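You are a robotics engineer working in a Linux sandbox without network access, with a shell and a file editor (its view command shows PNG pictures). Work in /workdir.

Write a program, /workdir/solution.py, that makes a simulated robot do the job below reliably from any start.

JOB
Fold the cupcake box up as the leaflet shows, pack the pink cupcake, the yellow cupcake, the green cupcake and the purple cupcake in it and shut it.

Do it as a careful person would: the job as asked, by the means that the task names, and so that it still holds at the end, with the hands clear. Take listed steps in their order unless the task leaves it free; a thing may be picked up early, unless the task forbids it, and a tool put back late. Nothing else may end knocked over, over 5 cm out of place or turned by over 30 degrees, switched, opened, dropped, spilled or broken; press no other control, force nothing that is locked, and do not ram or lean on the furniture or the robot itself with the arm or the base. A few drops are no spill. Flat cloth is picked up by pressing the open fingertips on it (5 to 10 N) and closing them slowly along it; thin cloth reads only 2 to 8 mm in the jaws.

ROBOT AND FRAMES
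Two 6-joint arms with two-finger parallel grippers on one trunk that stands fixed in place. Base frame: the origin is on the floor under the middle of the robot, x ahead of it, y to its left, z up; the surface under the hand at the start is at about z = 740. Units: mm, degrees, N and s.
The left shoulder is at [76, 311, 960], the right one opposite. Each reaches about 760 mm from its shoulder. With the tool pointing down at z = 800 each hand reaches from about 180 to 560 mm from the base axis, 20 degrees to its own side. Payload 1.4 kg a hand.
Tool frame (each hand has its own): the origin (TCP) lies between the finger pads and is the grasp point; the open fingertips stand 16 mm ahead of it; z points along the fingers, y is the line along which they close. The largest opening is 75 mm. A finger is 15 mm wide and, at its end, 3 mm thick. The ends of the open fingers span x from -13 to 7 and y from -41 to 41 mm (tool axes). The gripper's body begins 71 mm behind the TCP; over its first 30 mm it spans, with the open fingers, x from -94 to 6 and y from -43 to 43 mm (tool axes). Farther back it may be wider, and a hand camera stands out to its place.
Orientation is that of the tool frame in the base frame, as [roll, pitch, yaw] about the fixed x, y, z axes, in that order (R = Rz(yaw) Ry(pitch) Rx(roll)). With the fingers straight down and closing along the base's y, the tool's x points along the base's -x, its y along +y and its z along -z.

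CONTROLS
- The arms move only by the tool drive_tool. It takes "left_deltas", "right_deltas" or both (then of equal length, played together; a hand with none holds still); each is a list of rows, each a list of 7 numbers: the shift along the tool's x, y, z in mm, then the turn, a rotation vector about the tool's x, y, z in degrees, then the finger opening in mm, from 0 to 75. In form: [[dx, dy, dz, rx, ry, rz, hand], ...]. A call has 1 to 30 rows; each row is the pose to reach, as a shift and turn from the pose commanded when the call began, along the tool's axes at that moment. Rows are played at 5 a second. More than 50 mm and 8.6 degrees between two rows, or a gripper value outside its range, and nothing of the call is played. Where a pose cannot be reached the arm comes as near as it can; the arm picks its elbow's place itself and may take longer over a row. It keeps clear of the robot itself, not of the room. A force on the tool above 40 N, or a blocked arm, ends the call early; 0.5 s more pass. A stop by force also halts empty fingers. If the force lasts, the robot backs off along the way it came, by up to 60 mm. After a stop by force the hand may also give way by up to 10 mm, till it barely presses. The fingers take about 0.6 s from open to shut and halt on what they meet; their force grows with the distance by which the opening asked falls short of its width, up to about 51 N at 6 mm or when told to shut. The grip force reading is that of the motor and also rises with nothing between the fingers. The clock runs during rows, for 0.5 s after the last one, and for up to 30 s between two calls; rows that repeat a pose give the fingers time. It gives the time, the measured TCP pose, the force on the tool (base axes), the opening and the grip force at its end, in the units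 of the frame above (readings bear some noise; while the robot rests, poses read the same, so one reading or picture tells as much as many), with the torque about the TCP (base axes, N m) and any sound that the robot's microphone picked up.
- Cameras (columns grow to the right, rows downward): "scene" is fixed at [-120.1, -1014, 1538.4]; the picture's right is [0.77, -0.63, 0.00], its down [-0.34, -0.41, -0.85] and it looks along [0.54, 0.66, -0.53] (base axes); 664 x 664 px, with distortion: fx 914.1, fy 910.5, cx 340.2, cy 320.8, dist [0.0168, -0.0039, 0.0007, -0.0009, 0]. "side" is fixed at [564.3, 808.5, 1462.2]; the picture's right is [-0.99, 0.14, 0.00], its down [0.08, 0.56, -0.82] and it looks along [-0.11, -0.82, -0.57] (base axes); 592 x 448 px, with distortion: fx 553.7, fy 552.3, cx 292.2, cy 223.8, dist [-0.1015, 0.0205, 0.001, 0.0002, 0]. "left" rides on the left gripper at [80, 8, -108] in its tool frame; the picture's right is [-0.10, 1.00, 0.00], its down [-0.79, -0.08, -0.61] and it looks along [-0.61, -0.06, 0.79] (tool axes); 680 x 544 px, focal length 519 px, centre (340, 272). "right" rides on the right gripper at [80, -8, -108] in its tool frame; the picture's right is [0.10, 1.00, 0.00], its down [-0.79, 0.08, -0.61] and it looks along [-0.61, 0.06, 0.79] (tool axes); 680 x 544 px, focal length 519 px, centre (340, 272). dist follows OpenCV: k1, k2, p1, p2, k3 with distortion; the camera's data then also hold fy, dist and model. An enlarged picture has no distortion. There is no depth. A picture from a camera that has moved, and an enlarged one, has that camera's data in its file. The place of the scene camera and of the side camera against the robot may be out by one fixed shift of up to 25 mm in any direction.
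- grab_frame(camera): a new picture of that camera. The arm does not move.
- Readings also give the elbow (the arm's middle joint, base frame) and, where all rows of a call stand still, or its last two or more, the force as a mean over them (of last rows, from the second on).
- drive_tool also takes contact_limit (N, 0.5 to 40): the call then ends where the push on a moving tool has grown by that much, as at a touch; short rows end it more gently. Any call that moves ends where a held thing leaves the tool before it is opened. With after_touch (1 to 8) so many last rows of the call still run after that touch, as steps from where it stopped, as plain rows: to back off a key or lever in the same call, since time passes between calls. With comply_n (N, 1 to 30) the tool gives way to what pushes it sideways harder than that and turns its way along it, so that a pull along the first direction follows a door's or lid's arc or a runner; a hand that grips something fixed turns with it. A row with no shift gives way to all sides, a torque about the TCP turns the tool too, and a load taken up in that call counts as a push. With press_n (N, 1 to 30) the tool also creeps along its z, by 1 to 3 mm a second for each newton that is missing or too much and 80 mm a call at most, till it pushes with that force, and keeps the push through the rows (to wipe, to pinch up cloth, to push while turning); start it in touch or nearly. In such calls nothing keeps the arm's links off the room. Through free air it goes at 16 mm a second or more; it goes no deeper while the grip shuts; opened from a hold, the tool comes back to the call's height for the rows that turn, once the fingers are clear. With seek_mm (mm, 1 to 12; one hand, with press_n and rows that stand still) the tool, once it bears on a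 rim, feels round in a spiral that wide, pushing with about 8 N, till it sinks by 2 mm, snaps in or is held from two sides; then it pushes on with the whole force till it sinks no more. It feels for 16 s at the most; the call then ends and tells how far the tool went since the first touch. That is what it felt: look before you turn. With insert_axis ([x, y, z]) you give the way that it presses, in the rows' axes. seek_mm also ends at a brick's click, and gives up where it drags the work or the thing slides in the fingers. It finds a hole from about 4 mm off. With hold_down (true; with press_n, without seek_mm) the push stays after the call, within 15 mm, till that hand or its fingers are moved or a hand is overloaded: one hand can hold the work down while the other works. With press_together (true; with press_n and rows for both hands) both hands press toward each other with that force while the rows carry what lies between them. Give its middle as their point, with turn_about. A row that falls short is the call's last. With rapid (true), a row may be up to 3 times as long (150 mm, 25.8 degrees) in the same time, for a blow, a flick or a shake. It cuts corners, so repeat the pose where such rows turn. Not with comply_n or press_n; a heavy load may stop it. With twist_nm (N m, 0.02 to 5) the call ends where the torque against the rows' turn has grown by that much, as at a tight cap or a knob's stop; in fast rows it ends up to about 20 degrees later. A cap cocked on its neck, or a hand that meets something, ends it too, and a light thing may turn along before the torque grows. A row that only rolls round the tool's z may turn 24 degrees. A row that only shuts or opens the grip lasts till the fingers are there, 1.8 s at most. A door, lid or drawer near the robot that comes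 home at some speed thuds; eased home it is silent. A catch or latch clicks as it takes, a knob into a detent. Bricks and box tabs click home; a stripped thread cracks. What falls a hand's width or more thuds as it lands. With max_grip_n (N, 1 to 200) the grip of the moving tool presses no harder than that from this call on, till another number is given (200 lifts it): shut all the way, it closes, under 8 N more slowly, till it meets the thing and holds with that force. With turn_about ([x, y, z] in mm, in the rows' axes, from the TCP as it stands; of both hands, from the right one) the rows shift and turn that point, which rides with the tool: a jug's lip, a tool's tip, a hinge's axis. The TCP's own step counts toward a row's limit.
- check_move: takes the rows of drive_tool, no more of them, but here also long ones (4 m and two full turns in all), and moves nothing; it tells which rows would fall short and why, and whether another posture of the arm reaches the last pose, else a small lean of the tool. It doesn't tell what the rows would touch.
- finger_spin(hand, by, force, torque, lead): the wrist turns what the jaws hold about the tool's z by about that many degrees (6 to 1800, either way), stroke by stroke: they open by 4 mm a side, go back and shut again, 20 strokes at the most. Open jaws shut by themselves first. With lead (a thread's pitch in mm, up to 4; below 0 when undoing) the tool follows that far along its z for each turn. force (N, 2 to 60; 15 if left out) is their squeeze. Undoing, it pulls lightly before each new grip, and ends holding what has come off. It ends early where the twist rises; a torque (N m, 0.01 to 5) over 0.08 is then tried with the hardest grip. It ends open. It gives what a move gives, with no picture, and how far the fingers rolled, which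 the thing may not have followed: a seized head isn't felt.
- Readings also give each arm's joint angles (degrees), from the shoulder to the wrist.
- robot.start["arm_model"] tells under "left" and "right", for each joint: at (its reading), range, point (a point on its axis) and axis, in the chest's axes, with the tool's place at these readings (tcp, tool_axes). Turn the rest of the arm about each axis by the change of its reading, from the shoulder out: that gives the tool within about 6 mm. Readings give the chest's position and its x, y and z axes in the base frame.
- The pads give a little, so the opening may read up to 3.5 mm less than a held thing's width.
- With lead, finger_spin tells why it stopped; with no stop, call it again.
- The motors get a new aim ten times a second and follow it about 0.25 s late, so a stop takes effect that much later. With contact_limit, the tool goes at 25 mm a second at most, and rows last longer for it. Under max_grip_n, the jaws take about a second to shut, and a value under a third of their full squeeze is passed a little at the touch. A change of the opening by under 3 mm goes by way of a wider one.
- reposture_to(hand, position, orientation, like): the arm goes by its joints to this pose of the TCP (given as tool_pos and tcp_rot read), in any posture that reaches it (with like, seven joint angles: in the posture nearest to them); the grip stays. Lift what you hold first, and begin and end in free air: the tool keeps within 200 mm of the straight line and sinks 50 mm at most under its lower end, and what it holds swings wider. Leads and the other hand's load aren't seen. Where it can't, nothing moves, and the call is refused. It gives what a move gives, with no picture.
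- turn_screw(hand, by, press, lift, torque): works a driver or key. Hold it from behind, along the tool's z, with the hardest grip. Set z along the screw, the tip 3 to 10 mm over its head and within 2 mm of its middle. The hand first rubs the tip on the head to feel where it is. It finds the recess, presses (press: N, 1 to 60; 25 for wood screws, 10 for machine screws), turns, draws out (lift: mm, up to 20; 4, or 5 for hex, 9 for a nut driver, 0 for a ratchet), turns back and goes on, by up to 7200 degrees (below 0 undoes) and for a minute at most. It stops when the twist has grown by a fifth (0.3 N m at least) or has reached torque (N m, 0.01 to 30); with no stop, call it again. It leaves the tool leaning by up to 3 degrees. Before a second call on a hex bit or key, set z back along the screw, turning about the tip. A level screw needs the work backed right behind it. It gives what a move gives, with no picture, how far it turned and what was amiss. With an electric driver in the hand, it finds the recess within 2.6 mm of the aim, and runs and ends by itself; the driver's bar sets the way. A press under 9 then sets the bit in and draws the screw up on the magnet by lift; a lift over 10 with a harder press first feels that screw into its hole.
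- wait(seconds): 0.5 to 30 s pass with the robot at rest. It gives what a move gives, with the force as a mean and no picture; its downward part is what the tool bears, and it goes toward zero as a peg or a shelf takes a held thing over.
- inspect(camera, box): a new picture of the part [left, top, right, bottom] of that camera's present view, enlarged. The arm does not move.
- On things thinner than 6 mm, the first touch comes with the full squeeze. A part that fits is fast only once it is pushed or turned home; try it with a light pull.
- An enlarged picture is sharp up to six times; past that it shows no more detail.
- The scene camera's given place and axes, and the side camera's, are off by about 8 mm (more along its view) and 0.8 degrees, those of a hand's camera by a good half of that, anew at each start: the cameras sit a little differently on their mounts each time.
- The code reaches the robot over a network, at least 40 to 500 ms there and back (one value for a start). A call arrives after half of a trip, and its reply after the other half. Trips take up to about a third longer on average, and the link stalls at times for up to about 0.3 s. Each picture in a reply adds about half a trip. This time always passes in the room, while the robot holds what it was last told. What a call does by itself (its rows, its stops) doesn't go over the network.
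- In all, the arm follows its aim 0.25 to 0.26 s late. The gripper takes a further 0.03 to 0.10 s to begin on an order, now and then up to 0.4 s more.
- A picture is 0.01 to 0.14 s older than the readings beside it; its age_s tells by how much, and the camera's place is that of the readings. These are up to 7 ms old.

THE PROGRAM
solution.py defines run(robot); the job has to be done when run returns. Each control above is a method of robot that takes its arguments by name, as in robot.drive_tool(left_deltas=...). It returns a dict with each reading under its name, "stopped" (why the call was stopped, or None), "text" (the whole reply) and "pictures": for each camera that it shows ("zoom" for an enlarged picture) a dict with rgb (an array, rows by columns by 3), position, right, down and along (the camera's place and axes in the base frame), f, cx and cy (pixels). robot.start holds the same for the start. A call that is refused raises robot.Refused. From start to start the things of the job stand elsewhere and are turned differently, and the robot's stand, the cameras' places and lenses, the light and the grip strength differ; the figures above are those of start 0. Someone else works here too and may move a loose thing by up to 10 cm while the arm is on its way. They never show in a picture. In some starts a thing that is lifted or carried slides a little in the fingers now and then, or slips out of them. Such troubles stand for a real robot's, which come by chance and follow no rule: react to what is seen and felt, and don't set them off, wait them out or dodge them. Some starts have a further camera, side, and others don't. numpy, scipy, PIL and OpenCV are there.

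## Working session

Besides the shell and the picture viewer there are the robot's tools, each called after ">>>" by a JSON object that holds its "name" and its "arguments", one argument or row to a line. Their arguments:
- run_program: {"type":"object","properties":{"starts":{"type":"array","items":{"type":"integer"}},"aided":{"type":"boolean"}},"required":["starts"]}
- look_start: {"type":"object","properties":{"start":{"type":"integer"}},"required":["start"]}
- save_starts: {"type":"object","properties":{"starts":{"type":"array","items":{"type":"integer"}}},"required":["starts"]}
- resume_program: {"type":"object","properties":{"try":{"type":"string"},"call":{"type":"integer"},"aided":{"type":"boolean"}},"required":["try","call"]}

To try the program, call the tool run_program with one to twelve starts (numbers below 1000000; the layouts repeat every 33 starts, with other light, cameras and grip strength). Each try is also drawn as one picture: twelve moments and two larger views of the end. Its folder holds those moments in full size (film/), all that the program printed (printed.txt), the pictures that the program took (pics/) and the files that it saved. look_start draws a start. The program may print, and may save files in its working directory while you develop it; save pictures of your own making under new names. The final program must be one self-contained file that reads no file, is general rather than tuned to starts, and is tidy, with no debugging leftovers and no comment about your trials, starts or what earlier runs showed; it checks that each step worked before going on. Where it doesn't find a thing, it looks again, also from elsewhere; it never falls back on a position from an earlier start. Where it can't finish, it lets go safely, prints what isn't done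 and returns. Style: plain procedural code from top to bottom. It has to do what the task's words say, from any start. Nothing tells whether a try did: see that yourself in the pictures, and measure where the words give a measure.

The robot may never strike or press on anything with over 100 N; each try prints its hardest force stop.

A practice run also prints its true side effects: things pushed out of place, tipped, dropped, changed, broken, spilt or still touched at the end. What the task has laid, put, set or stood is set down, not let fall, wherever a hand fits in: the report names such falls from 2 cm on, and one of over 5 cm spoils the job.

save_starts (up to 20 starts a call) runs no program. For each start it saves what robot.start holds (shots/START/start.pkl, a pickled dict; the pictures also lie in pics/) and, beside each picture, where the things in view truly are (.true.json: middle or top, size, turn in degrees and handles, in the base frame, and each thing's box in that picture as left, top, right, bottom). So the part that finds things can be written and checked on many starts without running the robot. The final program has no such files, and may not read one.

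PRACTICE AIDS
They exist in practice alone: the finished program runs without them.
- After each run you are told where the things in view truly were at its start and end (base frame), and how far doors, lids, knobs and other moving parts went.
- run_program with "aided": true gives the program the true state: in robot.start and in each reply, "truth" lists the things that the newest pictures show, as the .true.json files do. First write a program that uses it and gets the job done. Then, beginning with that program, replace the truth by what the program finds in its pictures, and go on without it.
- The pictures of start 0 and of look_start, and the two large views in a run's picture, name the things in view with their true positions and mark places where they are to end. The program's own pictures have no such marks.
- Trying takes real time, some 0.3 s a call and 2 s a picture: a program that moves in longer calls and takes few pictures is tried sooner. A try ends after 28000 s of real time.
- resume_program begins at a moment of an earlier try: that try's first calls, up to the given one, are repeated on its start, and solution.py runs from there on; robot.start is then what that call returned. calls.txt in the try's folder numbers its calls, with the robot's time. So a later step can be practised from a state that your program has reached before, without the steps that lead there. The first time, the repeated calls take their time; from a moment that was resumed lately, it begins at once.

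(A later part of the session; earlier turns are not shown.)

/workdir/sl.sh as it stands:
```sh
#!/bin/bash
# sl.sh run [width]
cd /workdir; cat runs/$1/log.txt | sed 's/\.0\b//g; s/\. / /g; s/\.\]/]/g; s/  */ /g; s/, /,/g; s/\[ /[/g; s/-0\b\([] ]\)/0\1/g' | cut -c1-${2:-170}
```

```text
truly, parts that move: cupcake box left side turns from 90 (shut) to 0 (open) degrees: -0 at the start, -0 to 152 on the way, 91.4 at the end; cupcake box left back ear turns from 90 (shut) to 0 (open) degrees: 0 at the start, -41.6 to 148.9 on the way, 89.5 at the end; cupcake box back wall turns from 90 (shut) to 0 (open) degrees: -0 at the start, -0 to 90.5 on the way, 87.8 at the end; cupcake box left front ear turns from 90 (shut) to 0 (open) degrees: -0 at the start, -41.2 to 152.1 on the way, 89.6 at the end; cupcake box front wall turns from 90 (shut) to 0 (open) degrees: -0 at the start, -0.5 to 90.1 on the way, 89.5 at the end; cupcake box right side turns from 90 (shut) to 0 (open) degrees: -0 at the start, -0.1 to 155.2 on the way, 91.4 at the end; cupcake box right back ear turns from 90 (shut) to 0 (open) degrees: 0 at the start, -52.1 to 151.8 on the way, 89.5 at the end; cupcake box wall top turns from 90 (shut) to 0 (open) degrees: -0 at the start, -0.2 to 97.7 on the way, 91.1 at the end

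start 23: the program ran to its end; ended at 2622 s after 1159 calls; force stops 0; side effects: aside stapler on the floor; aside stapler was pushed out of place; mini cake was dropped, not set down; picture: runs/107_start23/film.png
truly, at the start (base frame, mm): cupcake box middle [459.0, -204.0, 741.0], turned 135.0 degrees; pink cupcake middle [597.0, 91.0, 761.0], turned -156.0 degrees; cupcake box inside top [458.0, -205.0, 743.0], turned 135.0 degrees; yellow cupcake middle [511.0, 72.0, 761.0], turned 161.0 degrees; green cupcake middle [378.0, -1.0, 761.0], turned 42.0 degrees; purple cupcake middle [691.0, -130.0, 761.0], turned 131.0 degrees; cupcake box right back ear middle [310.0, -208.0, 741.0], turned to 0.0 degrees (shut 90.0, open 0.0); cupcake box back wall middle [383.0, -281.0, 741.0], turned to -0.0 degrees (shut 90.0, open 0.0); cupcake box right lid wing middle [242.0, -292.0, 741.0], turned to 0.0 degrees (shut 90.0, open 0.0); cupcake box lid middle [310.0, -354.0, 741.0], turned to 0.0 degrees (shut 90.0, open 0.0); cupcake box right side middle [385.0, -132.0, 741.0], turned to -0.0 degrees (shut 90.0, open 0.0); cupcake box left back ear middle [456.0, -353.0, 741.0], turned to 0.0 degrees (shut 90.0, open 0.0); cupcake box left lid wing middle [373.0, -422.0, 741.0], turned to 0.0 degrees (shut 90.0, open 0.0); cupcake box lid flap middle [241.0, -424.0, 741.0], turned to 0.0 degrees (shut 90.0, open 0.0); cupcake box left side middle [532.0, -277.0, 741.0], turned to -0.0 degrees (shut 90.0, open 0.0); cupcake box right front ear middle [461.0, -55.0, 741.0], turned to -0.0 degrees (shut 90.0, open 0.0)
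truly, at the end (base frame, mm): cupcake box middle [444.0, 36.0, 741.0], turned 14.0 degrees; pink cupcake middle [143.0, 96.0, 67.0], turned -43.0 degrees; cupcake box inside top [444.0, 38.0, 743.0], turned 14.0 degrees; yellow cupcake middle [508.0, 216.0, 761.0], turned 122.0 degrees; green cupcake middle [616.0, 193.0, 761.0], turned 30.0 degrees; purple cupcake middle [296.0, -556.0, 761.0], turned 31.0 degrees; cupcake box lid flap middle [393.0, 247.0, 916.0], turned to 45.9 degrees (shut 90.0, open 0.0); cupcake box left lid wing middle [340.0, 172.0, 851.0], turned to 96.1 degrees (shut 90.0, open 0.0); cupcake box lid middle [404.0, 202.0, 835.0], turned to 9.8 degrees (shut 90.0, open 0.0); cupcake box right lid wing middle [475.0, 205.0, 851.0], turned to 97.0 degrees (shut 90.0, open 0.0); cupcake box back wall middle [420.0, 135.0, 759.0], turned to 40.6 degrees (shut 90.0, open 0.0); cupcake box left back ear middle [381.0, 101.0, 767.0], turned to 90.0 degrees (shut 90.0, open 0.0); cupcake box right back ear middle [471.0, 124.0, 767.0], turned to 88.8 degrees (shut 90.0, open 0.0); cupcake box left side middle [371.0, 18.0, 768.0], turned to 91.4 degrees (shut 90.0, open 0.0)
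truly, parts that move: cupcake box right back ear turns from 90 (shut) to 0 (open) degrees: 0 at the start, -36.5 to 149 on the way, 88.8 at the end; cupcake box back wall turns from 90 (shut) to 0 (open) degrees: -0 at the start, -2.2 to 41 on the way, 40.6 at the end; cupcake box right lid wing turns from 90 (shut) to 0 (open) degrees: 0 at the start, -0.1 to 162.6 on the way, 97 at the end; cupcake box lid turns from 90 (shut) to 0 (open) degrees: 0 at the start, -1.2 to 25.1 on the way, 9.8 at the end; cupcake box right side turns from 90 (shut) to 0 (open) degrees: -0 at the start, -0.1 to 150.6 on the way, 91.4 at the end; cupcake box left back ear turns from 90 (shut) to 0 (open) degrees: 0 at the start, -51.3 to 151.1 on the way, 90 at the end; cupcake box left lid wing turns from 90 (shut) to 0 (open) degrees: 0 at the start, -0.1 to 161.1 on the way, 96.1 at the end; cupcake box lid flap turns from 90 (shut) to 0 (open) degrees: 0 at the start, -0.6 to 93.2 on the way, 45.9 at the end
Trying again: an arm was held up: it fell short
Trying again: the pink cupcake is not to be seen
Trying again: the pink cupcake is not to be seen
Trying again: the pink cupcake is not where it seems to be
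Trying again: the pink cupcake is not where it seems to be
Trying again: the pink cupcake is not where it seems to be
Trying again: the pink cupcake is not where it seems to be
Trying again: the pink cupcake is not where it seems to be
Trying again: the pink cupcake is not where it seems to be
Trying again: the pink cupcake is not where it seems to be

start 24: the program ran to its end; ended at 2580 s after 941 calls; force stops 1, the hardest at 40 N; side effects: none; picture: runs/107_start24/film.png
truly, at the start (base frame, mm): cupcake box middle [351.0, -191.0, 741.0], turned 110.0 degrees; pink cupcake middle [524.0, 69.0, 761.0], turned -119.0 degrees; cupcake box inside top [349.0, -191.0, 743.0], turned 110.0 degrees; yellow cupcake middle [377.0, 38.0, 761.0], turned 42.0 degrees; green cupcake middle [458.0, 10.0, 761.0], turned 42.0 degrees; purple cupcake middle [670.0, -30.0, 761.0], turned 143.0 degrees; cupcake box right side middle [316.0, -94.0, 741.0], turned to -0.0 degrees (shut 90.0, open 0.0); cupcake box front wall middle [452.0, -154.0, 741.0], turned to -0.0 degrees (shut 90.0, open 0.0); cupcake box left side middle [385.0, -288.0, 741.0], turned to -0.0 degrees (shut 90.0, open 0.0); cupcake box back wall middle [249.0, -227.0, 741.0], turned to -0.0 degrees (shut 90.0, open 0.0); cupcake box wall top middle [481.0, -144.0, 741.0], turned to -0.0 degrees (shut 90.0, open 0.0); cupcake box right front ear middle [417.0, -58.0, 741.0], turned to -0.0 degrees (shut 90.0, open 0.0); cupcake box right back ear middle [215.0, -130.0, 741.0], turned to 0.0 degrees (shut 90.0, open 0.0); cupcake box left front ear middle [487.0, -252.0, 741.0], turned to -0.0 degrees (shut 90.0, open 0.0); cupcake box left back ear middle [284.0, -324.0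, 741.0], turned to 0.0 degrees (shut 90.0, open 0.0); cupcake box inner wall middle [508.0, -134.0, 741.0], turned to -0.0 degrees (shut 90.0, open 0.0)
truly, at the end (base frame, mm): cupcake box middle [491.0, 33.0, 741.0], turned 165.0 degrees; pink cupcake middle [512.0, -10.0, 764.0], turned -167.0 degrees; cupcake box inside top [491.0, 32.0, 743.0], turned 165.0 degrees; yellow cupcake middle [453.0, 6.0, 764.0], turned -107.0 degrees; green cupcake middle [530.0, 52.0, 764.0], turned -90.0 degrees; purple cupcake middle [467.0, 69.0, 764.0], turned -167.0 degrees; leaflet middle [523.0, -504.0, 873.0], turned -132.0 degrees; cupcake box right front ear middle [467.0, 121.0, 767.0], turned to 89.6 degrees (shut 90.0, open 0.0); cupcake box wall top middle [512.0, 109.0, 795.0], turned to 88.9 degrees (shut 90.0, open 0.0); cupcake box right back ear middle [426.0, -31.0, 767.0], turned to 89.5 degrees (shut 90.0, open 0.0); cupcake box back wall middle [470.0, -47.0, 768.0], turned to 87.8 degrees (shut 90.0, open 0.0); cupcake box right side middle [418.0, 53.0, 768.0], turned to 91.4 degrees (shut 90.0, open 0.0); cupcake box front wall middle [512.0, 112.0, 768.0], turned to 89.5 degrees (shut 90.0, open 0.0); cupcake box right lid wing middle [423.0, 47.0, 771.0], turned to 96.5 degrees (shut 90.0, open 0.0); cupcake box inner wall middle [511.0, 106.0, 768.0], turned to 90.3 degrees (shut 90.0, open 0.0); cupcake box left back ear middle [516.0, -54.0, 767.0], turned to 89.5 degrees (shut 90.0, open 0.0)
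truly, parts that move: cupcake box right side turns from 90 (shut) to 0 (open) degrees: -0 at the start, -0 to 161.5 on the way, 91.4 at the end; cupcake box front wall turns from 90 (shut) to 0 (open) degrees: -0 at the start, -2.7 to 90.3 on the way, 89.5 at the end; cupcake box left side turns from 90 (shut) to 0 (open) degrees: -0 at the start, -0 to 161.8 on the way, 91.1 at the end; cupcake box back wall turns from 90 (shut) to 0 (open) degrees: -0 at the start, -4.1 to 90.5 on the way, 87.8 at the end; cupcake box wall top turns from 90 (shut) to 0 (open) degrees: -0 at the start, -0.2 to 97.5 on the way, 88.9 at the end; cupcake box right front ear turns from 90 (shut) to 0 (open) degrees: -0 at the start, -74.3 to 153.1 on the way, 89.6 at the end; cupcake box right back ear turns from 90 (shut) to 0 (open) degrees: 0 at the start, -74.6 to 149.6 on the way, 89.5 at the end; cupcake box left front ear turns from 90 (shut) to 0 (open) degrees: -0 at the start, -75.2 to 149.9 on the way, 89.6 at the end
Trying again: an arm was held up: stopped in row 2 (right hand): the force on the tool passed its limit at 40 N (the readings are from after the stop); the commanded pose is now the measured one

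start 25: the program ran to its end; ended at 2380 s after 997 calls; force stops 0; side effects: none; picture: runs/107_start25/film.png
truly, at the start (base frame, mm): cupcake box middle [387.0, -188.0, 741.0], turned 4.0 degrees; pink cupcake middle [441.0, 183.0, 761.0], turned -18.0 degrees; cupcake box inside top [387.0, -186.0, 743.0], turned 4.0 degrees; yellow cupcake middle [667.0, 171.0, 761.0], turned -114.0 degrees; green cupcake middle [455.0, 263.0, 761.0], turned -127.0 degrees; purple cupcake middle [375.0, 265.0, 761.0], turned 66.0 degrees; cupcake box left back ear middle [277.0, -87.0, 741.0], turned to 0.0 degrees (shut 90.0, open 0.0); cupcake box left lid wing middle [281.0, 21.0, 741.0], turned to 0.0 degrees (shut 90.0, open 0.0); cupcake box back wall middle [380.0, -80.0, 741.0], turned to -0.0 degrees (shut 90.0, open 0.0); cupcake box left side middle [284.0, -194.0, 741.0], turned to -0.0 degrees (shut 90.0, open 0.0); cupcake box lid middle [373.0, 23.0, 741.0], turned to 0.0 degrees (shut 90.0, open 0.0); cupcake box lid flap middle [367.0, 121.0, 741.0], turned to 0.0 degrees (shut 90.0, open 0.0); cupcake box right back ear middle [483.0, -74.0, 741.0], turned to 0.0 degrees (shut 90.0, open 0.0); cupcake box right lid wing middle [465.0, 33.0, 741.0], turned to 0.0 degrees (shut 90.0, open 0.0); cupcake box left front ear middle [291.0, -302.0, 741.0], turned to -0.0 degrees (shut 90.0, open 0.0); cupcake box right side middle [490.0, -181.0, 741.0], turned to -0.0 degrees (shut 90.0, open 0.0)
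truly, at the end (base frame, mm): cupcake box middle [349.0, -37.0, 741.0], turned -166.0 degrees; pink cupcake middle [386.0, -66.0, 764.0], turned -59.0 degrees; cupcake box inside top [349.0, -39.0, 743.0], turned -166.0 degrees; yellow cupcake middle [332.0, -79.0, 764.0], turned 142.0 degrees; green cupcake middle [372.0, -3.0, 764.0], turned 72.0 degrees; purple cupcake middle [311.0, -19.0, 764.0], turned -45.0 degrees; cupcake box right back ear middle [323.0, -125.0, 767.0], turned to 89.5 degrees (shut 90.0, open 0.0); cupcake box back wall middle [369.0, -117.0, 768.0], turned to 87.7 degrees (shut 90.0, open 0.0); cupcake box right lid wing middle [281.0, -59.0, 773.0], turned to 94.2 degrees (shut 90.0, open 0.0); cupcake box right side middle [275.0, -56.0, 768.0], turned to 91.4 degrees (shut 90.0, open 0.0); cupcake box lid middle [350.0, -44.0, 794.0], turned to 92.9 degrees (shut 90.0, open 0.0); cupcake box wall top middle [329.0, 39.0, 795.0], turned to 88.0 degrees (shut 90.0, open 0.0); cupcake box left back ear middle [413.0, -102.0, 767.0], turned to 89.5 degrees (shut 90.0, open 0.0); cupcake box front wall middle [328.0, 42.0, 768.0], turned to 89.5 degrees (shut 90.0, open 0.0); cupcake box left front ear middle [374.0, 50.0, 767.0], turned to 89.6 degrees (shut 90.0, open 0.0); cupcake box inner wall middle [330.0, 35.0, 769.0], turned to 91.2 degrees (shut 90.0, open 0.0)
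truly, parts that move: cupcake box left back ear turns from 90 (shut) to 0 (open) degrees: 0 at the start, -38.4 to 149 on the way, 89.5 at the end; cupcake box left lid wing turns from 90 (shut) to 0 (open) degrees: 0 at the start, 0 to 162.5 on the way, 96.5 at the end; cupcake box back wall turns from 90 (shut) to 0 (open) degrees: -0 at the start, -2.2 to 90.5 on the way, 87.7 at the end; cupcake box left side turns from 90 (shut) to 0 (open) degrees: -0 at the start, -0 to 151.1 on the way, 91.4 at the end; cupcake box lid turns from 90 (shut) to 0 (open) degrees: 0 at the start, -1.6 to 92.9 on the way, 92.9 at the end; cupcake box lid flap turns from 90 (shut) to 0 (open) degrees: 0 at the start, -0.8 to 119.1 on the way, 86.9 at the end; cupcake box right back ear turns from 90 (shut) to 0 (open) degrees: 0 at the start, -51.9 to 153.1 on the way, 89.5 at the end; cupcake box right lid wing turns from 90 (shut) to 0 (open) degrees: 0 at the start, -0.1 to 158.7 on the way, 94.2 at the end
Trying again: an arm was held up: stopped in row 24 (right hand): the arm was blocked (hand on something outside); the commanded pose is now the measured one

start 26: the program ran to its end; ended at 2305 s after 933 calls; force stops 0; side effects: none; picture: runs/107_start26/film.png
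truly, at the start (base frame, mm): cupcake box middle [485.0, -279.0, 741.0], turned -165.0 degrees; pink cupcake middle [459.0, 69.0, 761.0], turned -8.0 degrees; cupcake box inside top [485.0, -280.0, 743.0], turned -165.0 degrees; yellow cupcake middle [478.0, 176.0, 761.0], turned -70.0 degrees; green cupcake middle [542.0, 82.0, 761.0], turned -21.0 degrees; purple cupcake middle [720.0, 118.0, 761.0], turned -109.0 degrees; cupcake box right front ear middle [358.0, -201.0, 741.0], turned to -0.0 degrees (shut 90.0, open 0.0); cupcake box inner wall middle [442.0, -117.0, 741.0], turned to -0.0 degrees (shut 90.0, open 0.0); cupcake box wall top middle [450.0, -145.0, 741.0], turned to -0.0 degrees (shut 90.0, open 0.0); cupcake box front wall middle [457.0, -174.0, 741.0], turned to -0.0 degrees (shut 90.0, open 0.0); cupcake box right side middle [385.0, -305.0, 741.0], turned to -0.0 degrees (shut 90.0, open 0.0); cupcake box left front ear middle [557.0, -149.0, 741.0], turned to -0.0 degrees (shut 90.0, open 0.0); cupcake box right back ear middle [412.0, -409.0, 741.0], turned to 0.0 degrees (shut 90.0, open 0.0); cupcake box left side middle [584.0, -253.0, 741.0], turned to -0.0 degrees (shut 90.0, open 0.0); cupcake box back wall middle [512.0, -383.0, 741.0], turned to -0.0 degrees (shut 90.0, open 0.0); cupcake box left back ear middle [612.0, -357.0, 741.0], turned to 0.0 degrees (shut 90.0, open 0.0)
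truly, at the end (base frame, mm): cupcake box middle [403.0, 7.0, 741.0], turned 178.0 degrees; pink cupcake middle [436.0, -34.0, 764.0], turned -89.0 degrees; cupcake box inside top [403.0, 6.0, 743.0], turned 178.0 degrees; yellow cupcake middle [372.0, -33.0, 764.0], turned -171.0 degrees; green cupcake middle [437.0, 31.0, 764.0], turned -149.0 degrees; cupcake box wall top middle [405.0, 86.0, 795.0], turned to 89.0 degrees (shut 90.0, open 0.0); cupcake box right front ear middle [359.0, 87.0, 767.0], turned to 89.6 degrees (shut 90.0, open 0.0); cupcake box front wall middle [405.0, 89.0, 768.0], turned to 89.5 degrees (shut 90.0, open 0.0); cupcake box inner wall middle [405.0, 82.0, 768.0], turned to 90.2 degrees (shut 90.0, open 0.0); cupcake box lid flap middle [405.0, 78.0, 766.0], turned to 85.1 degrees (shut 90.0, open 0.0); cupcake box left front ear middle [452.0, 84.0, 767.0], turned to 89.6 degrees (shut 90.0, open 0.0); cupcake box right back ear middle [354.0, -70.0, 767.0], turned to 89.5 degrees (shut 90.0, open 0.0); cupcake box right side middle [327.0, 10.0, 768.0], turned to 91.4 degrees (shut 90.0, open 0.0); cupcake box right lid wing middle [333.0, 5.0, 771.0], turned to 94.9 degrees (shut 90.0, open 0.0); cupcake box lid middle [403.0, 0.0, 791.0], turned to 94.7 degrees (shut 90.0, open 0.0); cupcake box back wall middle [401.0, -75.0, 768.0], turned to 87.8 degrees (shut 90.0, open 0.0)
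truly, parts that move: cupcake box right front ear turns from 90 (shut) to 0 (open) degrees: -0 at the start, -35.5 to 149.5 on the way, 89.6 at the end; cupcake box inner wall turns from 90 (shut) to 0 (open) degrees: -0 at the start, -0.1 to 105.4 on the way, 90.2 at the end; cupcake box wall top turns from 90 (shut) to 0 (open) degrees: -0 at the start, -0.2 to 97.1 on the way, 89 at the end; cupcake box front wall turns from 90 (shut) to 0 (open) degrees: -0 at the start, -2.4 to 90.3 on the way, 89.5 at the end; cupcake box right side turns from 90 (shut) to 0 (open) degrees: -0 at the start, -0 to 150.3 on the way, 91.4 at the end; cupcake box left front ear turns from 90 (shut) to 0 (open) degrees: -0 at the start, -25.3 to 153.2 on the way, 89.6 at the end; cupcake box right back ear turns from 90 (shut) to 0 (open) degrees: 0 at the start, -36 to 152.4 on the way, 89.5 at the end; cupcake box left side turns from 90 (shut) to 0 (open) degrees: -0 at the start, -0.1 to 147.1 on the way, 91.3 at the end

start 27: the program ran to its end; ended at 2402 s after 941 calls; force stops 1, the hardest at 40 N; side effects: none; picture: runs/107_start27/film.png
truly, at the start (base frame, mm): cupcake box middle [356.0, -215.0, 741.0], turned -173.0 degrees; pink cupcake middle [352.0, 112.0, 761.0], turned 135.0 degrees; cupcake box inside top [357.0, -217.0, 743.0], turned -173.0 degrees; yellow cupcake middle [446.0, 34.0, 761.0], turned 78.0 degrees; green cupcake middle [335.0, 255.0, 761.0], turned -79.0 degrees; purple cupcake middle [501.0, 130.0, 761.0], turned 143.0 degrees; cupcake box inner wall middle [336.0, -49.0, 741.0], turned to -0.0 degrees (shut 90.0, open 0.0); cupcake box wall top middle [340.0, -78.0, 741.0], turned to -0.0 degrees (shut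 90.0, open 0.0); cupcake box front wall middle [343.0, -108.0, 741.0], turned to -0.0 degrees (shut 90.0, open 0.0); cupcake box right front ear middle [241.0, -121.0, 741.0], turned to -0.0 degrees (shut 90.0, open 0.0); cupcake box right side middle [254.0, -228.0, 741.0], turned to -0.0 degrees (shut 90.0, open 0.0); cupcake box left front ear middle [446.0, -96.0, 741.0], turned to -0.0 degrees (shut 90.0, open 0.0); cupcake box left side middle [459.0, -203.0, 741.0], turned to -0.0 degrees (shut 90.0, open 0.0); cupcake box back wall middle [370.0, -323.0, 741.0], turned to -0.0 degrees (shut 90.0, open 0.0); cupcake box right back ear middle [267.0, -335.0, 741.0], turned to 0.0 degrees (shut 90.0, open 0.0); cupcake box left back ear middle [472.0, -309.0, 741.0], turned to 0.0 degrees (shut 90.0, open 0.0)
truly, at the end (base frame, mm): cupcake box middle [385.0, 28.0, 741.0], turned -166.0 degrees; cupcake box inside top [386.0, 26.0, 743.0], turned -166.0 degrees; yellow cupcake middle [367.0, -14.0, 764.0], turned 130.0 degrees; green cupcake middle [407.0, 62.0, 764.0], turned -110.0 degrees; purple cupcake middle [349.0, 47.0, 764.0], turned -52.0 degrees; cupcake box wall top middle [367.0, 104.0, 794.0], turned to 90.6 degrees (shut 90.0, open 0.0); cupcake box front wall middle [366.0, 107.0, 768.0], turned to 89.5 degrees (shut 90.0, open 0.0); cupcake box inner wall middle [368.0, 100.0, 768.0], turned to 88.7 degrees (shut 90.0, open 0.0); cupcake box right front ear middle [322.0, 93.0, 767.0], turned to 89.6 degrees (shut 90.0, open 0.0); cupcake box left front ear middle [412.0, 115.0, 767.0], turned to 89.6 degrees (shut 90.0, open 0.0); cupcake box lid flap middle [369.0, 96.0, 766.0], turned to 85.1 degrees (shut 90.0, open 0.0); cupcake box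 lid middle [387.0, 21.0, 791.0], turned to 94.7 degrees (shut 90.0, open 0.0); cupcake box right side middle [312.0, 10.0, 768.0], turned to 91.4 degrees (shut 90.0, open 0.0); cupcake box right lid wing middle [319.0, 7.0, 771.0], turned to 97.0 degrees (shut 90.0, open 0.0); cupcake box left side middle [459.0, 46.0, 768.0], turned to 91.4 degrees (shut 90.0, open 0.0); cupcake box left lid wing middle [455.0, 40.0, 771.0], turned to 93.7 degrees (shut 90.0, open 0.0)
truly, parts that move: cupcake box inner wall turns from 90 (shut) to 0 (open) degrees: -0 at the start, -0 to 104.9 on the way, 88.7 at the end; cupcake box wall top turns from 90 (shut) to 0 (open) degrees: -0 at the start, -0.2 to 97.2 on the way, 90.6 at the end; cupcake box front wall turns from 90 (shut) to 0 (open) degrees: -0 at the start, -3 to 90.5 on the way, 89.5 at the end; cupcake box right front ear turns from 90 (shut) to 0 (open) degrees: -0 at the start, -39.8 to 150 on the way, 89.6 at the end; cupcake box right side turns from 90 (shut) to 0 (open) degrees: -0 at the start, -0 to 151.6 on the way, 91.4 at the end; cupcake box left front ear turns from 90 (shut) to 0 (open) degrees: -0 at the start, -26.5 to 153.6 on the way, 89.6 at the end; cupcake box left side turns from 90 (shut) to 0 (open) degrees: -0 at the start, -0.1 to 147.5 on the way, 91.4 at the end; cupcake box back wall turns from 90 (shut) to 0 (open) degrees: -0 at the start, -3.5 to 90.5 on the way, 87.8 at the end
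Trying again: an arm was held up: stopped in row 2 (left hand): the force on the tool passed its limit at 40 N (the readings are from after the stop); the commanded pose is now the measured one

start 28: the program ran to its end; ended at 2941 s after 1093 calls; force stops 2, the hardest at 40 N; side effects: aside stapler on the floor; aside stapler was pushed out of place; picture: runs/107_start28/film.png
truly, at the start (base frame, mm): cupcake box middle [414.0, -128.0, 741.0], turned 153.0 degrees; pink cupcake middle [443.0, 126.0, 761.0], turned -68.0 degrees; cupcake box inside top [414.0, -129.0, 743.0], turned 153.0 degrees; yellow cupcake middle [571.0, 175.0, 761.0], turned -97.0 degrees; green cupcake middle [636.0, -100.0, 761.0], turned 40.0 degrees; purple cupcake middle [621.0, -15.0, 761.0], turned -139.0 degrees; cupcake box back wall middle [365.0, -224.0, 741.0], turned to -0.0 degrees (shut 90.0, open 0.0); cupcake box right back ear middle [273.0, -176.0, 741.0], turned to 0.0 degrees (shut 90.0, open 0.0); cupcake box right side middle [323.0, -80.0, 741.0], turned to -0.0 degrees (shut 90.0, open 0.0); cupcake box lid middle [317.0, -316.0, 741.0], turned to 0.0 degrees (shut 90.0, open 0.0); cupcake box left back ear middle [456.0, -271.0, 741.0], turned to 0.0 degrees (shut 90.0, open 0.0); cupcake box right lid wing middle [234.0, -276.0, 741.0], turned to 0.0 degrees (shut 90.0, open 0.0); cupcake box right front ear middle [372.0, 15.0, 741.0], turned to -0.0 degrees (shut 90.0, open 0.0); cupcake box left side middle [506.0, -175.0, 741.0], turned to -0.0 degrees (shut 90.0, open 0.0); cupcake box left lid wing middle [398.0, -361.0, 741.0], turned to 0.0 degrees (shut 90.0, open 0.0); cupcake box inner wall middle [491.0, 21.0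, 741.0], turned to -0.0 degrees (shut 90.0, open 0.0)
truly, at the end (base frame, mm): cupcake box middle [432.0, 48.0, 741.0], turned 167.0 degrees; pink cupcake middle [454.0, 8.0, 764.0], turned -68.0 degrees; cupcake box inside top [431.0, 47.0, 743.0], turned 167.0 degrees; yellow cupcake middle [396.0, 22.0, 764.0], turned 163.0 degrees; green cupcake middle [155.0, -500.0, 764.0], turned -99.0 degrees; purple cupcake middle [514.0, 273.0, 761.0], turned -178.0 degrees; cupcake box lid flap middle [383.0, -157.0, 919.0], turned to 47.9 degrees (shut 90.0, open 0.0); cupcake box right lid wing middle [328.0, -86.0, 852.0], turned to 96.8 degrees (shut 90.0, open 0.0); cupcake box lid middle [393.0, -115.0, 837.0], turned to 10.4 degrees (shut 90.0, open 0.0); cupcake box left lid wing middle [464.0, -118.0, 852.0], turned to 96.9 degrees (shut 90.0, open 0.0); cupcake box right front ear middle [405.0, 135.0, 767.0], turned to 89.6 degrees (shut 90.0, open 0.0); cupcake box right side middle [358.0, 66.0, 768.0], turned to 91.3 degrees (shut 90.0, open 0.0); cupcake box wall top middle [450.0, 125.0, 794.0], turned to 94.4 degrees (shut 90.0, open 0.0); cupcake box front wall middle [451.0, 128.0, 768.0], turned to 89.5 degrees (shut 90.0, open 0.0); cupcake box inner wall middle [449.0, 121.0, 768.0], turned to 84.8 degrees (shut 90.0, open 0.0); cupcake box right back ear middle [368.0, -18.0, 767.0], turned to 88.5 degrees (shut 90.0, open 0.0)
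truly, parts that move: cupcake box back wall turns from 90 (shut) to 0 (open) degrees: -0 at the start, -1.1 to 41.7 on the way, 41.6 at the end; cupcake box right back ear turns from 90 (shut) to 0 (open) degrees: 0 at the start, -48 to 148.4 on the way, 88.5 at the end; cupcake box right side turns from 90 (shut) to 0 (open) degrees: -0 at the start, -0 to 153.9 on the way, 91.3 at the end; cupcake box lid turns from 90 (shut) to 0 (open) degrees: 0 at the start, -2.6 to 25.9 on the way, 10.4 at the end; cupcake box left back ear turns from 90 (shut) to 0 (open) degrees: 0 at the start, -56.4 to 150.2 on the way, 89.6 at the end; cupcake box right lid wing turns from 90 (shut) to 0 (open) degrees: 0 at the start, 0 to 162.3 on the way, 96.8 at the end; cupcake box right front ear turns from 90 (shut) to 0 (open) degrees: -0 at the start, -47.7 to 153.1 on the way, 89.6 at the end; cupcake box left side turns from 90 (shut) to 0 (open) degrees: -0 at the start, -0 to 156.5 on the way, 91.2 at the end
Trying again: the box does not go where it should
Trying again: the box does not go where it should
Trying again: the box does not go where it should
Trying again: an arm was held up: stopped in row 16 (right hand): the force on the tool passed its limit at 40 N (the readings are from after the stop); the commanded pose is now the measured one
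Trying again: an arm was held up: it fell short
Trying again: an arm was held up: it fell short
Trying again: an arm was held up: stopped in row 17 (right hand): the force on the tool passed its limit at 40 N (the readings are from after the stop); the commanded pose is now the measured one
Trying again: an arm was held up: it fell short
Trying again: an arm was held up: it fell short
Trying again: an arm was held up: it fell short
Trying again: an arm was held up: it fell short

start 29: the program ran to its end; ended at 2079 s after 825 calls; force stops 0; side effects: none; picture: runs/107_start29/film.png
truly, at the start (base frame, mm): cupcake box middle [512.0, -146.0, 741.0], turned 136.0 degrees; pink cupcake middle [575.0, 122.0, 761.0], turned 143.0 degrees; cupcake box inside top [511.0, -148.0, 743.0], turned 136.0 degrees; yellow cupcake middle [417.0, 148.0, 761.0], turned -83.0 degrees; green cupcake middle [311.0, 99.0, 761.0], turned 1.0 degrees; purple cupcake middle [521.0, 202.0, 761.0], turned -62.0 degrees; cupcake box right back ear middle [364.0, -152.0, 741.0], turned to 0.0 degrees (shut 90.0, open 0.0); cupcake box right lid wing middle [297.0, -236.0, 741.0], turned to 0.0 degrees (shut 90.0, open 0.0); cupcake box right side middle [438.0, -75.0, 741.0], turned to -0.0 degrees (shut 90.0, open 0.0); cupcake box back wall middle [437.0, -224.0, 741.0], turned to -0.0 degrees (shut 90.0, open 0.0); cupcake box lid middle [365.0, -298.0, 741.0], turned to 0.0 degrees (shut 90.0, open 0.0); cupcake box lid flap middle [297.0, -369.0, 741.0], turned to 0.0 degrees (shut 90.0, open 0.0); cupcake box right front ear middle [513.0, 3.0, 741.0], turned to -0.0 degrees (shut 90.0, open 0.0); cupcake box left back ear middle [512.0, -295.0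, 741.0], turned to 0.0 degrees (shut 90.0, open 0.0); cupcake box left lid wing middle [430.0, -365.0, 741.0], turned to 0.0 degrees (shut 90.0, open 0.0); cupcake box front wall middle [588.0, -68.0, 741.0], turned to -0.0 degrees (shut 90.0, open 0.0)
truly, at the end (base frame, mm): cupcake box middle [375.0, -36.0, 741.0], turned -166.0 degrees; pink cupcake middle [419.0, -63.0, 764.0], turned 62.0 degrees; cupcake box inside top [376.0, -38.0, 743.0], turned -166.0 degrees; yellow cupcake middle [357.0, -76.0, 764.0], turned -76.0 degrees; green cupcake middle [400.0, -1.0, 764.0], turned -161.0 degrees; purple cupcake middle [340.0, -14.0, 764.0], turned -116.0 degrees; cupcake box right back ear middle [349.0, -123.0, 767.0], turned to 89.5 degrees (shut 90.0, open 0.0); cupcake box back wall middle [395.0, -116.0, 768.0], turned to 87.6 degrees (shut 90.0, open 0.0); cupcake box right lid wing middle [308.0, -56.0, 774.0], turned to 95.7 degrees (shut 90.0, open 0.0); cupcake box right side middle [302.0, -54.0, 768.0], turned to 91.4 degrees (shut 90.0, open 0.0); cupcake box lid middle [377.0, -43.0, 795.0], turned to 92.3 degrees (shut 90.0, open 0.0); cupcake box wall top middle [356.0, 40.0, 795.0], turned to 88.4 degrees (shut 90.0, open 0.0); cupcake box left back ear middle [440.0, -101.0, 768.0], turned to 89.5 degrees (shut 90.0, open 0.0); cupcake box right front ear middle [311.0, 29.0, 767.0], turned to 89.6 degrees (shut 90.0, open 0.0); cupcake box front wall middle [355.0, 43.0, 768.0], turned to 89.5 degrees (shut 90.0, open 0.0); cupcake box inner wall middle [357.0, 37.0, 769.0], turned to 90.9 degrees (shut 90.0, open 0.0)
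truly, parts that move: cupcake box right back ear turns from 90 (shut) to 0 (open) degrees: 0 at the start, -31.2 to 152.7 on the way, 89.5 at the end; cupcake box right lid wing turns from 90 (shut) to 0 (open) degrees: 0 at the start, 0 to 161.1 on the way, 95.7 at the end; cupcake box right side turns from 90 (shut) to 0 (open) degrees: -0 at the start, -0 to 149.1 on the way, 91.4 at the end; cupcake box back wall turns from 90 (shut) to 0 (open) degrees: -0 at the start, -1.1 to 90.5 on the way, 87.6 at the end; cupcake box lid turns from 90 (shut) to 0 (open) degrees: 0 at the start, -2 to 92.3 on the way, 92.3 at the end; cupcake box lid flap turns from 90 (shut) to 0 (open) degrees: 0 at the start, 0 to 116.6 on the way, 87.4 at the end; cupcake box right front ear turns from 90 (shut) to 0 (open) degrees: -0 at the start, -30.7 to 153.3 on the way, 89.6 at the end; cupcake box left back ear turns from 90 (shut) to 0 (open) degrees: 0 at the start, -27.9 to 152.2 on the way, 89.5 at the end
```

View /workdir/runs/107_start23/film.png

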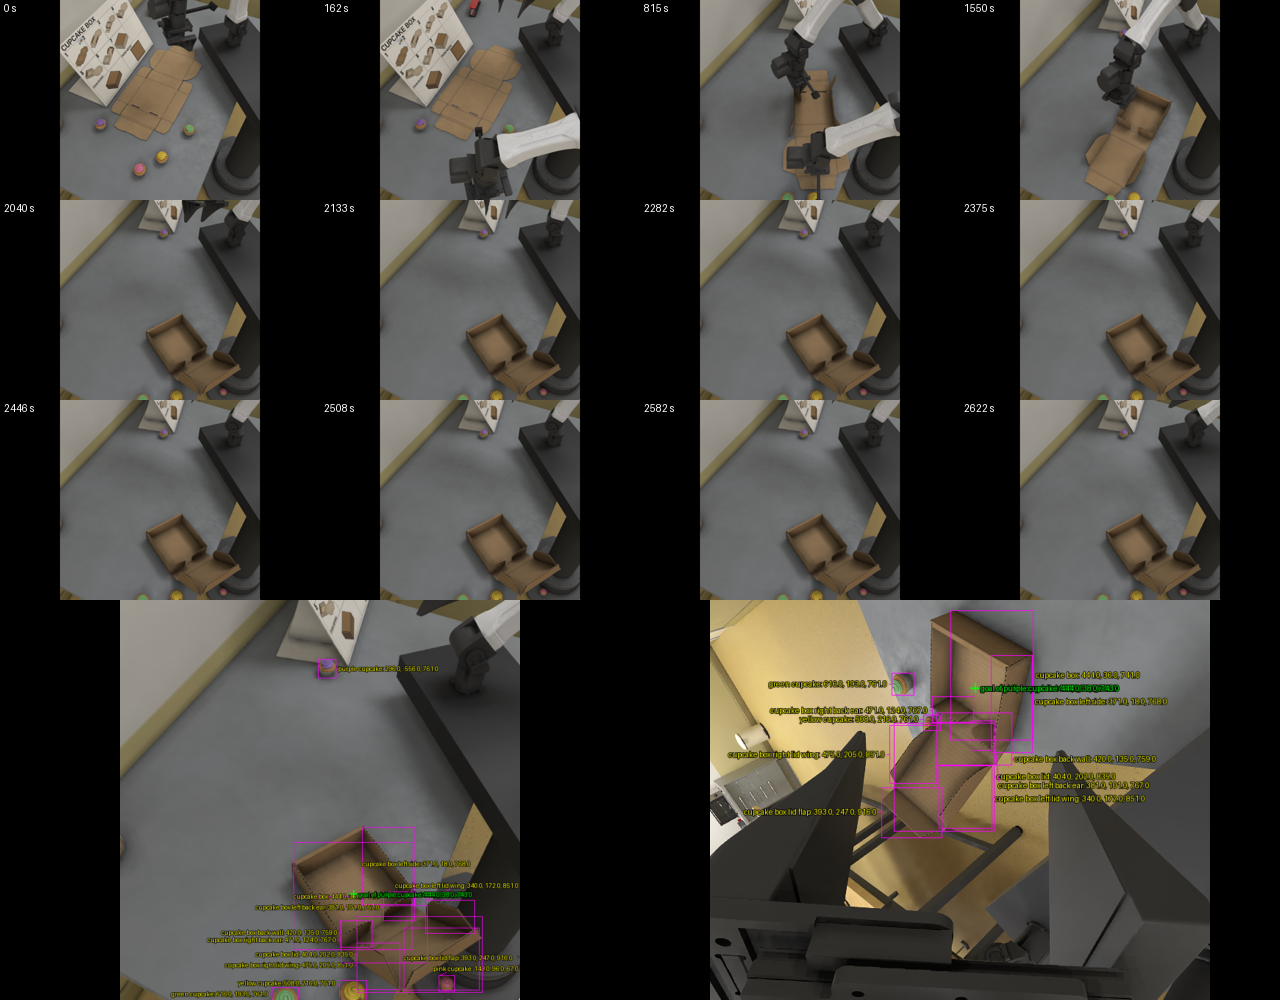

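```bash
cd /workdir
./sl.sh 107_start23 200 | sed -n '1,/MARK 1 /p' | cut -c1-200; ./sl.sh 107_start23 200 | grep -n "TROUBLE\|MARK\|ODD\|place" | cut -c1-150 | head -70
```

```text
blank [444 -208 132] 0.87
sightings [6,6]
scene True
side True
left [-0.1 0.1 -0.2 -0.1 0.7 3 ] [2.8 4.1 0.5]
right [0 0.2 -0.6 -0.6 -1.3 -0.4] [6.1 -9.9 -3.2]
MARK 0 call 41 t82 {'drive_tool': (21,35),'grab_frame': (18,20),'inspect': (2,3)} cpu 12 rss 335
aside pink [601.3 92.7 740 ] [580 280 740]
 transfer pink [601.3 92.7 740 ] [580 280 740] left (35,4,10) margin 12
 arrive t98 l [109 -307 74] e [2 0 4] F [0 0 0] w75 box(465,-203,135) 
 arrive t100 l [109 -307 74] e [2 0 4] F [0 1 0] w75 
 miss [-0.2 -0.1 0 ]
 arrive t104 l [107 -307 15] e [0 -1 5] F [0 0 1] w75 
 arrive t106 l [107 -307 15] e [0 -1 5] F [0 0 -1] w75 
at t106 l [107 -307 15] e [0 -1 5] F [0 0 -1] w75 
grip t111 l [108 -307 11] e [1 -1 1] F [0 0 -1] w42 
over t113 l [112 -305 20] e [5 1 -8] F [0 0 0] w42 
over t116 l [253 -422 23] e [0 3 -4] F [1 0 1] w42 
over t118 l [254 -423 23] e [1 2 -2] F [0 -1 0] w42 
 arrive t122 l [257 -422 10] e [3 3 0] F [-1 0 -3] w42 
 arrive t124 l [257 -422 10] e [3 3 0] F [0 -1 -3] w42 
down t124 l [257 -422 10] e [3 3 0] F [0 -1 -3] w42 
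 set,miss [-0.3 -0.3 0 ]
look n3 c63 t132 
aside yellow [513.9 73.3 740 ] [520 220 740]
 transfer yellow [513.9 73.3 740 ] [520 220 740] left (0,-3,10) margin 12
 arrive t142 l [158 -232 75] e [0 1 5] F [0 0 0] w75 
 arrive t144 l [158 -232 75] e [0 1 5] F [-1 1 0] w75 
 miss None
 spotted [536.5 161.9 740 ]
 transfer yellow [536.5 161.9 740 ] [520 220 740] left (0,-3,10) margin 12
 arrive t164 l [202 -307 74] e [-1 -1 4] F [0 1 0] w75 
 arrive t166 l [202 -307 74] e [-1 -1 4] F [-1 1 0] w75 
 miss [0.8 -2.7 0 ]
 arrive t171 l [200 -306 13] e [0 -1 3] F [-1 1 0] w75 
 arrive t173 l [200 -306 13] e [0 -1 3] F [1 0 0] w75 
at t173 l [200 -306 13] e [0 -1 3] F [1 0 0] w75 
grip t178 l [201 -305 10] e [0 -1 0] F [1 0 0] w42 
over t179 l [204 -304 20] e [4 1 -6] F [0 1 1] w42 
over t183 l [257 -335 23] e [0 1 -3] F [1 0 1] w42 
over t184 l [257 -335 23] e [0 1 -2] F [0 0 1] w42 
 arrive t188 l [258 -334 10] e [1 1 0] F [0 0 -2] w42 
down t188 l [258 -334 10] e [1 1 0] F [0 0 -2] w42 
 set,miss [-1.3 0.4 0 ]
look n5 c97 t202 
aside green [381.3 2.2 740 ] [600 200 740]
 transfer green [381.3 2.2 740 ] [600 200 740] left (24,2,10) margin 12
 arrive t213 l [199 -87 74] e [-2 -1 4] F [0 0 0] w75 
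 miss [-2.9 2.7 0 ]
 arrive t218 l [203 -86 13] e [-2 0 3] F [-1 -1 0] w75 
at t218 l [203 -86 13] e [-2 0 3] F [-1 -1 0] w75 
grip t223 l [204 -87 11] e [-2 -1 1] F [1 0 0] w42 
over t224 l [208 -85 22] e [2 0 -5] F [0 0 1] w42 
over t229 l [185 -380 29] e [0 2 2] F [-2 -1 0] w42 
over t230 l [185 -379 28] e [0 2 3] F [-1 0 0] w42 
 arrive t234 l [187 -379 11] e [2 2 1] F [-1 1 -3] w42 
down t234 l [187 -379 11] e [2 2 1] F [-1 1 -3] w42 
 set,miss [-0.7 -0.2 0 ]
look n7 c116 t243 
aside purple [693.3 -127.8 740 ] [300 -560 740]
 transfer purple [693.3 -127.8 740 ] [300 -560 740] right (50,13,15) margin 10
 arrive t254 r [-101 -182 54] e [-2 -1 1] F [0 -1 0] w75 
 miss [0.2 -0.5 0 ]
 arrive t259 r [-117 -224 20] e [-2 0 5] F [0 -1 0] w75 
 arrive t261 r [-117 -224 20] e [-2 0 5] F [-1 -1 0] w75 
at t261 r [-117 -224 20] e [-2 0 5] F [-1 -1 0] w75 
grip t266 r [-117 -224 18] e [-2 0 3] F [0 1 0] w41 
over t267 r [-115 -222 24] e [0 3 -8] F [2 1 0] w41 
 ODD ['heard: thud,thud']
over t277 r [-145 372 28] e [0 -6 -1] F [0 1 0] w41 
over t278 r [-145 373 28] e [0 -5 -2] F [-1 1 0] w41 
 arrive t282 r [-144 376 15] e [1 -2 0] F [-1 1 -3] w41 
down t282 r [-144 376 15] e [1 -2 0] F [-1 1 -3] w41 
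 set,miss [1.5 0.6 0 ]
look n9 c138 t293 
MARK 1 call 138 t293 {'drive_tool': (89,146),'grab_frame': (39,40),'inspect': (10,10)} cpu 28 rss 337
7:MARK 0 call 41 t82 {'drive_tool': (21,35),'grab_frame': (18,20),'inspect': (2,3)} cpu 12 rss 335
69: ODD ['heard: thud,thud']
76:MARK 1 call 138 t293 {'drive_tool': (89,146),'grab_frame': (39,40),'inspect': (10,10)} cpu 28 rss 337
78: place [466 -202 135] -> [] 0.2s
86: place [471 -202 137] -> [] 0.3s
95: place [476 -209 136] -> [[480,40,45]] 2.9s
118: place [470 27 46] -> [] 0.8s
127: place [481 36 46] -> [[480,-120,150]] 1.5s
141: place [481 -112 149] -> [] 0.5s
148: place [487 -117 148] -> [[320,0,225]] 3.8s
162: place [326 -1 224] -> [[400,-160,330],[400,-120,345]] 1.7s
182:MARK 2 call 319 t773 {'drive_tool': (206,411),'grab_frame': (67,64),'inspect': (38,35),'wait': (8,38)} cpu 81 rss 338
184: place [413 -130 345] -> [] 0.3s
193: place [409 -128 344] -> [[400,-200,0]] 0.5s
209: place [408 -193 361] -> [[400,-120,315],[400,-80,300]] 1.4s
232: place [406 -98 297] -> [[400,-40,240]] 1.2s
247:MARK 3 call 444 t1141 {'drive_tool': (295,640),'grab_frame': (83,79),'inspect': (54,52),'wait': (12,75)} cpu 115 rss 338
249: place [408 -35 245] -> [[400,0,210]] 1.2s
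265: place [408 9 211] -> [[440,0,195]] 0.8s
280: ODD ['heard: click,click']
285: place [444 0 195] -> [] 1.1s
291:MARK 4 call 511 t1312 {'drive_tool': (340,743),'grab_frame': (93,86),'inspect': (64,60),'wait': (14,79)} cpu 138 rss 340
293: place [444 0 195] -> [[440,0,210]] 0.6s
309: place [454 -1 210] -> [] 0.3s
317: place [476 5 210] -> [[360,-80,315]] 0.7s
333: place [362 -62 313] -> [] 0.3s
341: place [378 -72 312] -> [[480,-320,15]] 1.7s
357: place [474 -312 374] -> [] 0.3s
365: place [481 -325 374] -> [[240,-160,270]] 2.8s
386: place [251 -175 273] -> [[360,-320,330]] 1.8s
400: place [354 -315 329] -> [[360,-240,345]] 0.4s
416: place [356 -239 344] -> [] 2.3s
423:MARK 5 call 748 t1914 {'drive_tool': (500,1125),'grab_frame': (127,114),'inspect': (98,90),'wait': (23,118)} cpu 189 rss 340
425: place [356 -239 344] -> [[440,40,15]] 0.3s
442: ODD ['left hand out of reach,approached as far as the arm can: row 8 (row 8: joint 4 at its end (1 is at the shoulder); short by 11 mm and 1 degr
443: ODD ['left hand out of reach,approached as far as the arm can: row 1 (row 1: joint 4 at its end (1 is at the shoulder); short by 6 mm and 0 degre
444:TROUBLE an arm was held up: it fell short
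446: ODD ['heard: thud,thud']
453:TROUBLE the pink cupcake is not to be seen
459:TROUBLE the pink cupcake is not to be seen
478:TROUBLE the pink cupcake is not where it seems to be
497:TROUBLE the pink cupcake is not where it seems to be
516:TROUBLE the pink cupcake is not where it seems to be
535:TROUBLE the pink cupcake is not where it seems to be
554:TROUBLE the pink cupcake is not where it seems to be
574:TROUBLE the pink cupcake is not where it seems to be
594:TROUBLE the pink cupcake is not where it seems to be
599:MARK end call 1159 t2620 {'drive_tool': (678,1529),'grab_frame': (334,307),'inspect': (122,113),'wait': (23,118),'reposture_to': (2,1)} cpu 262 rs
```

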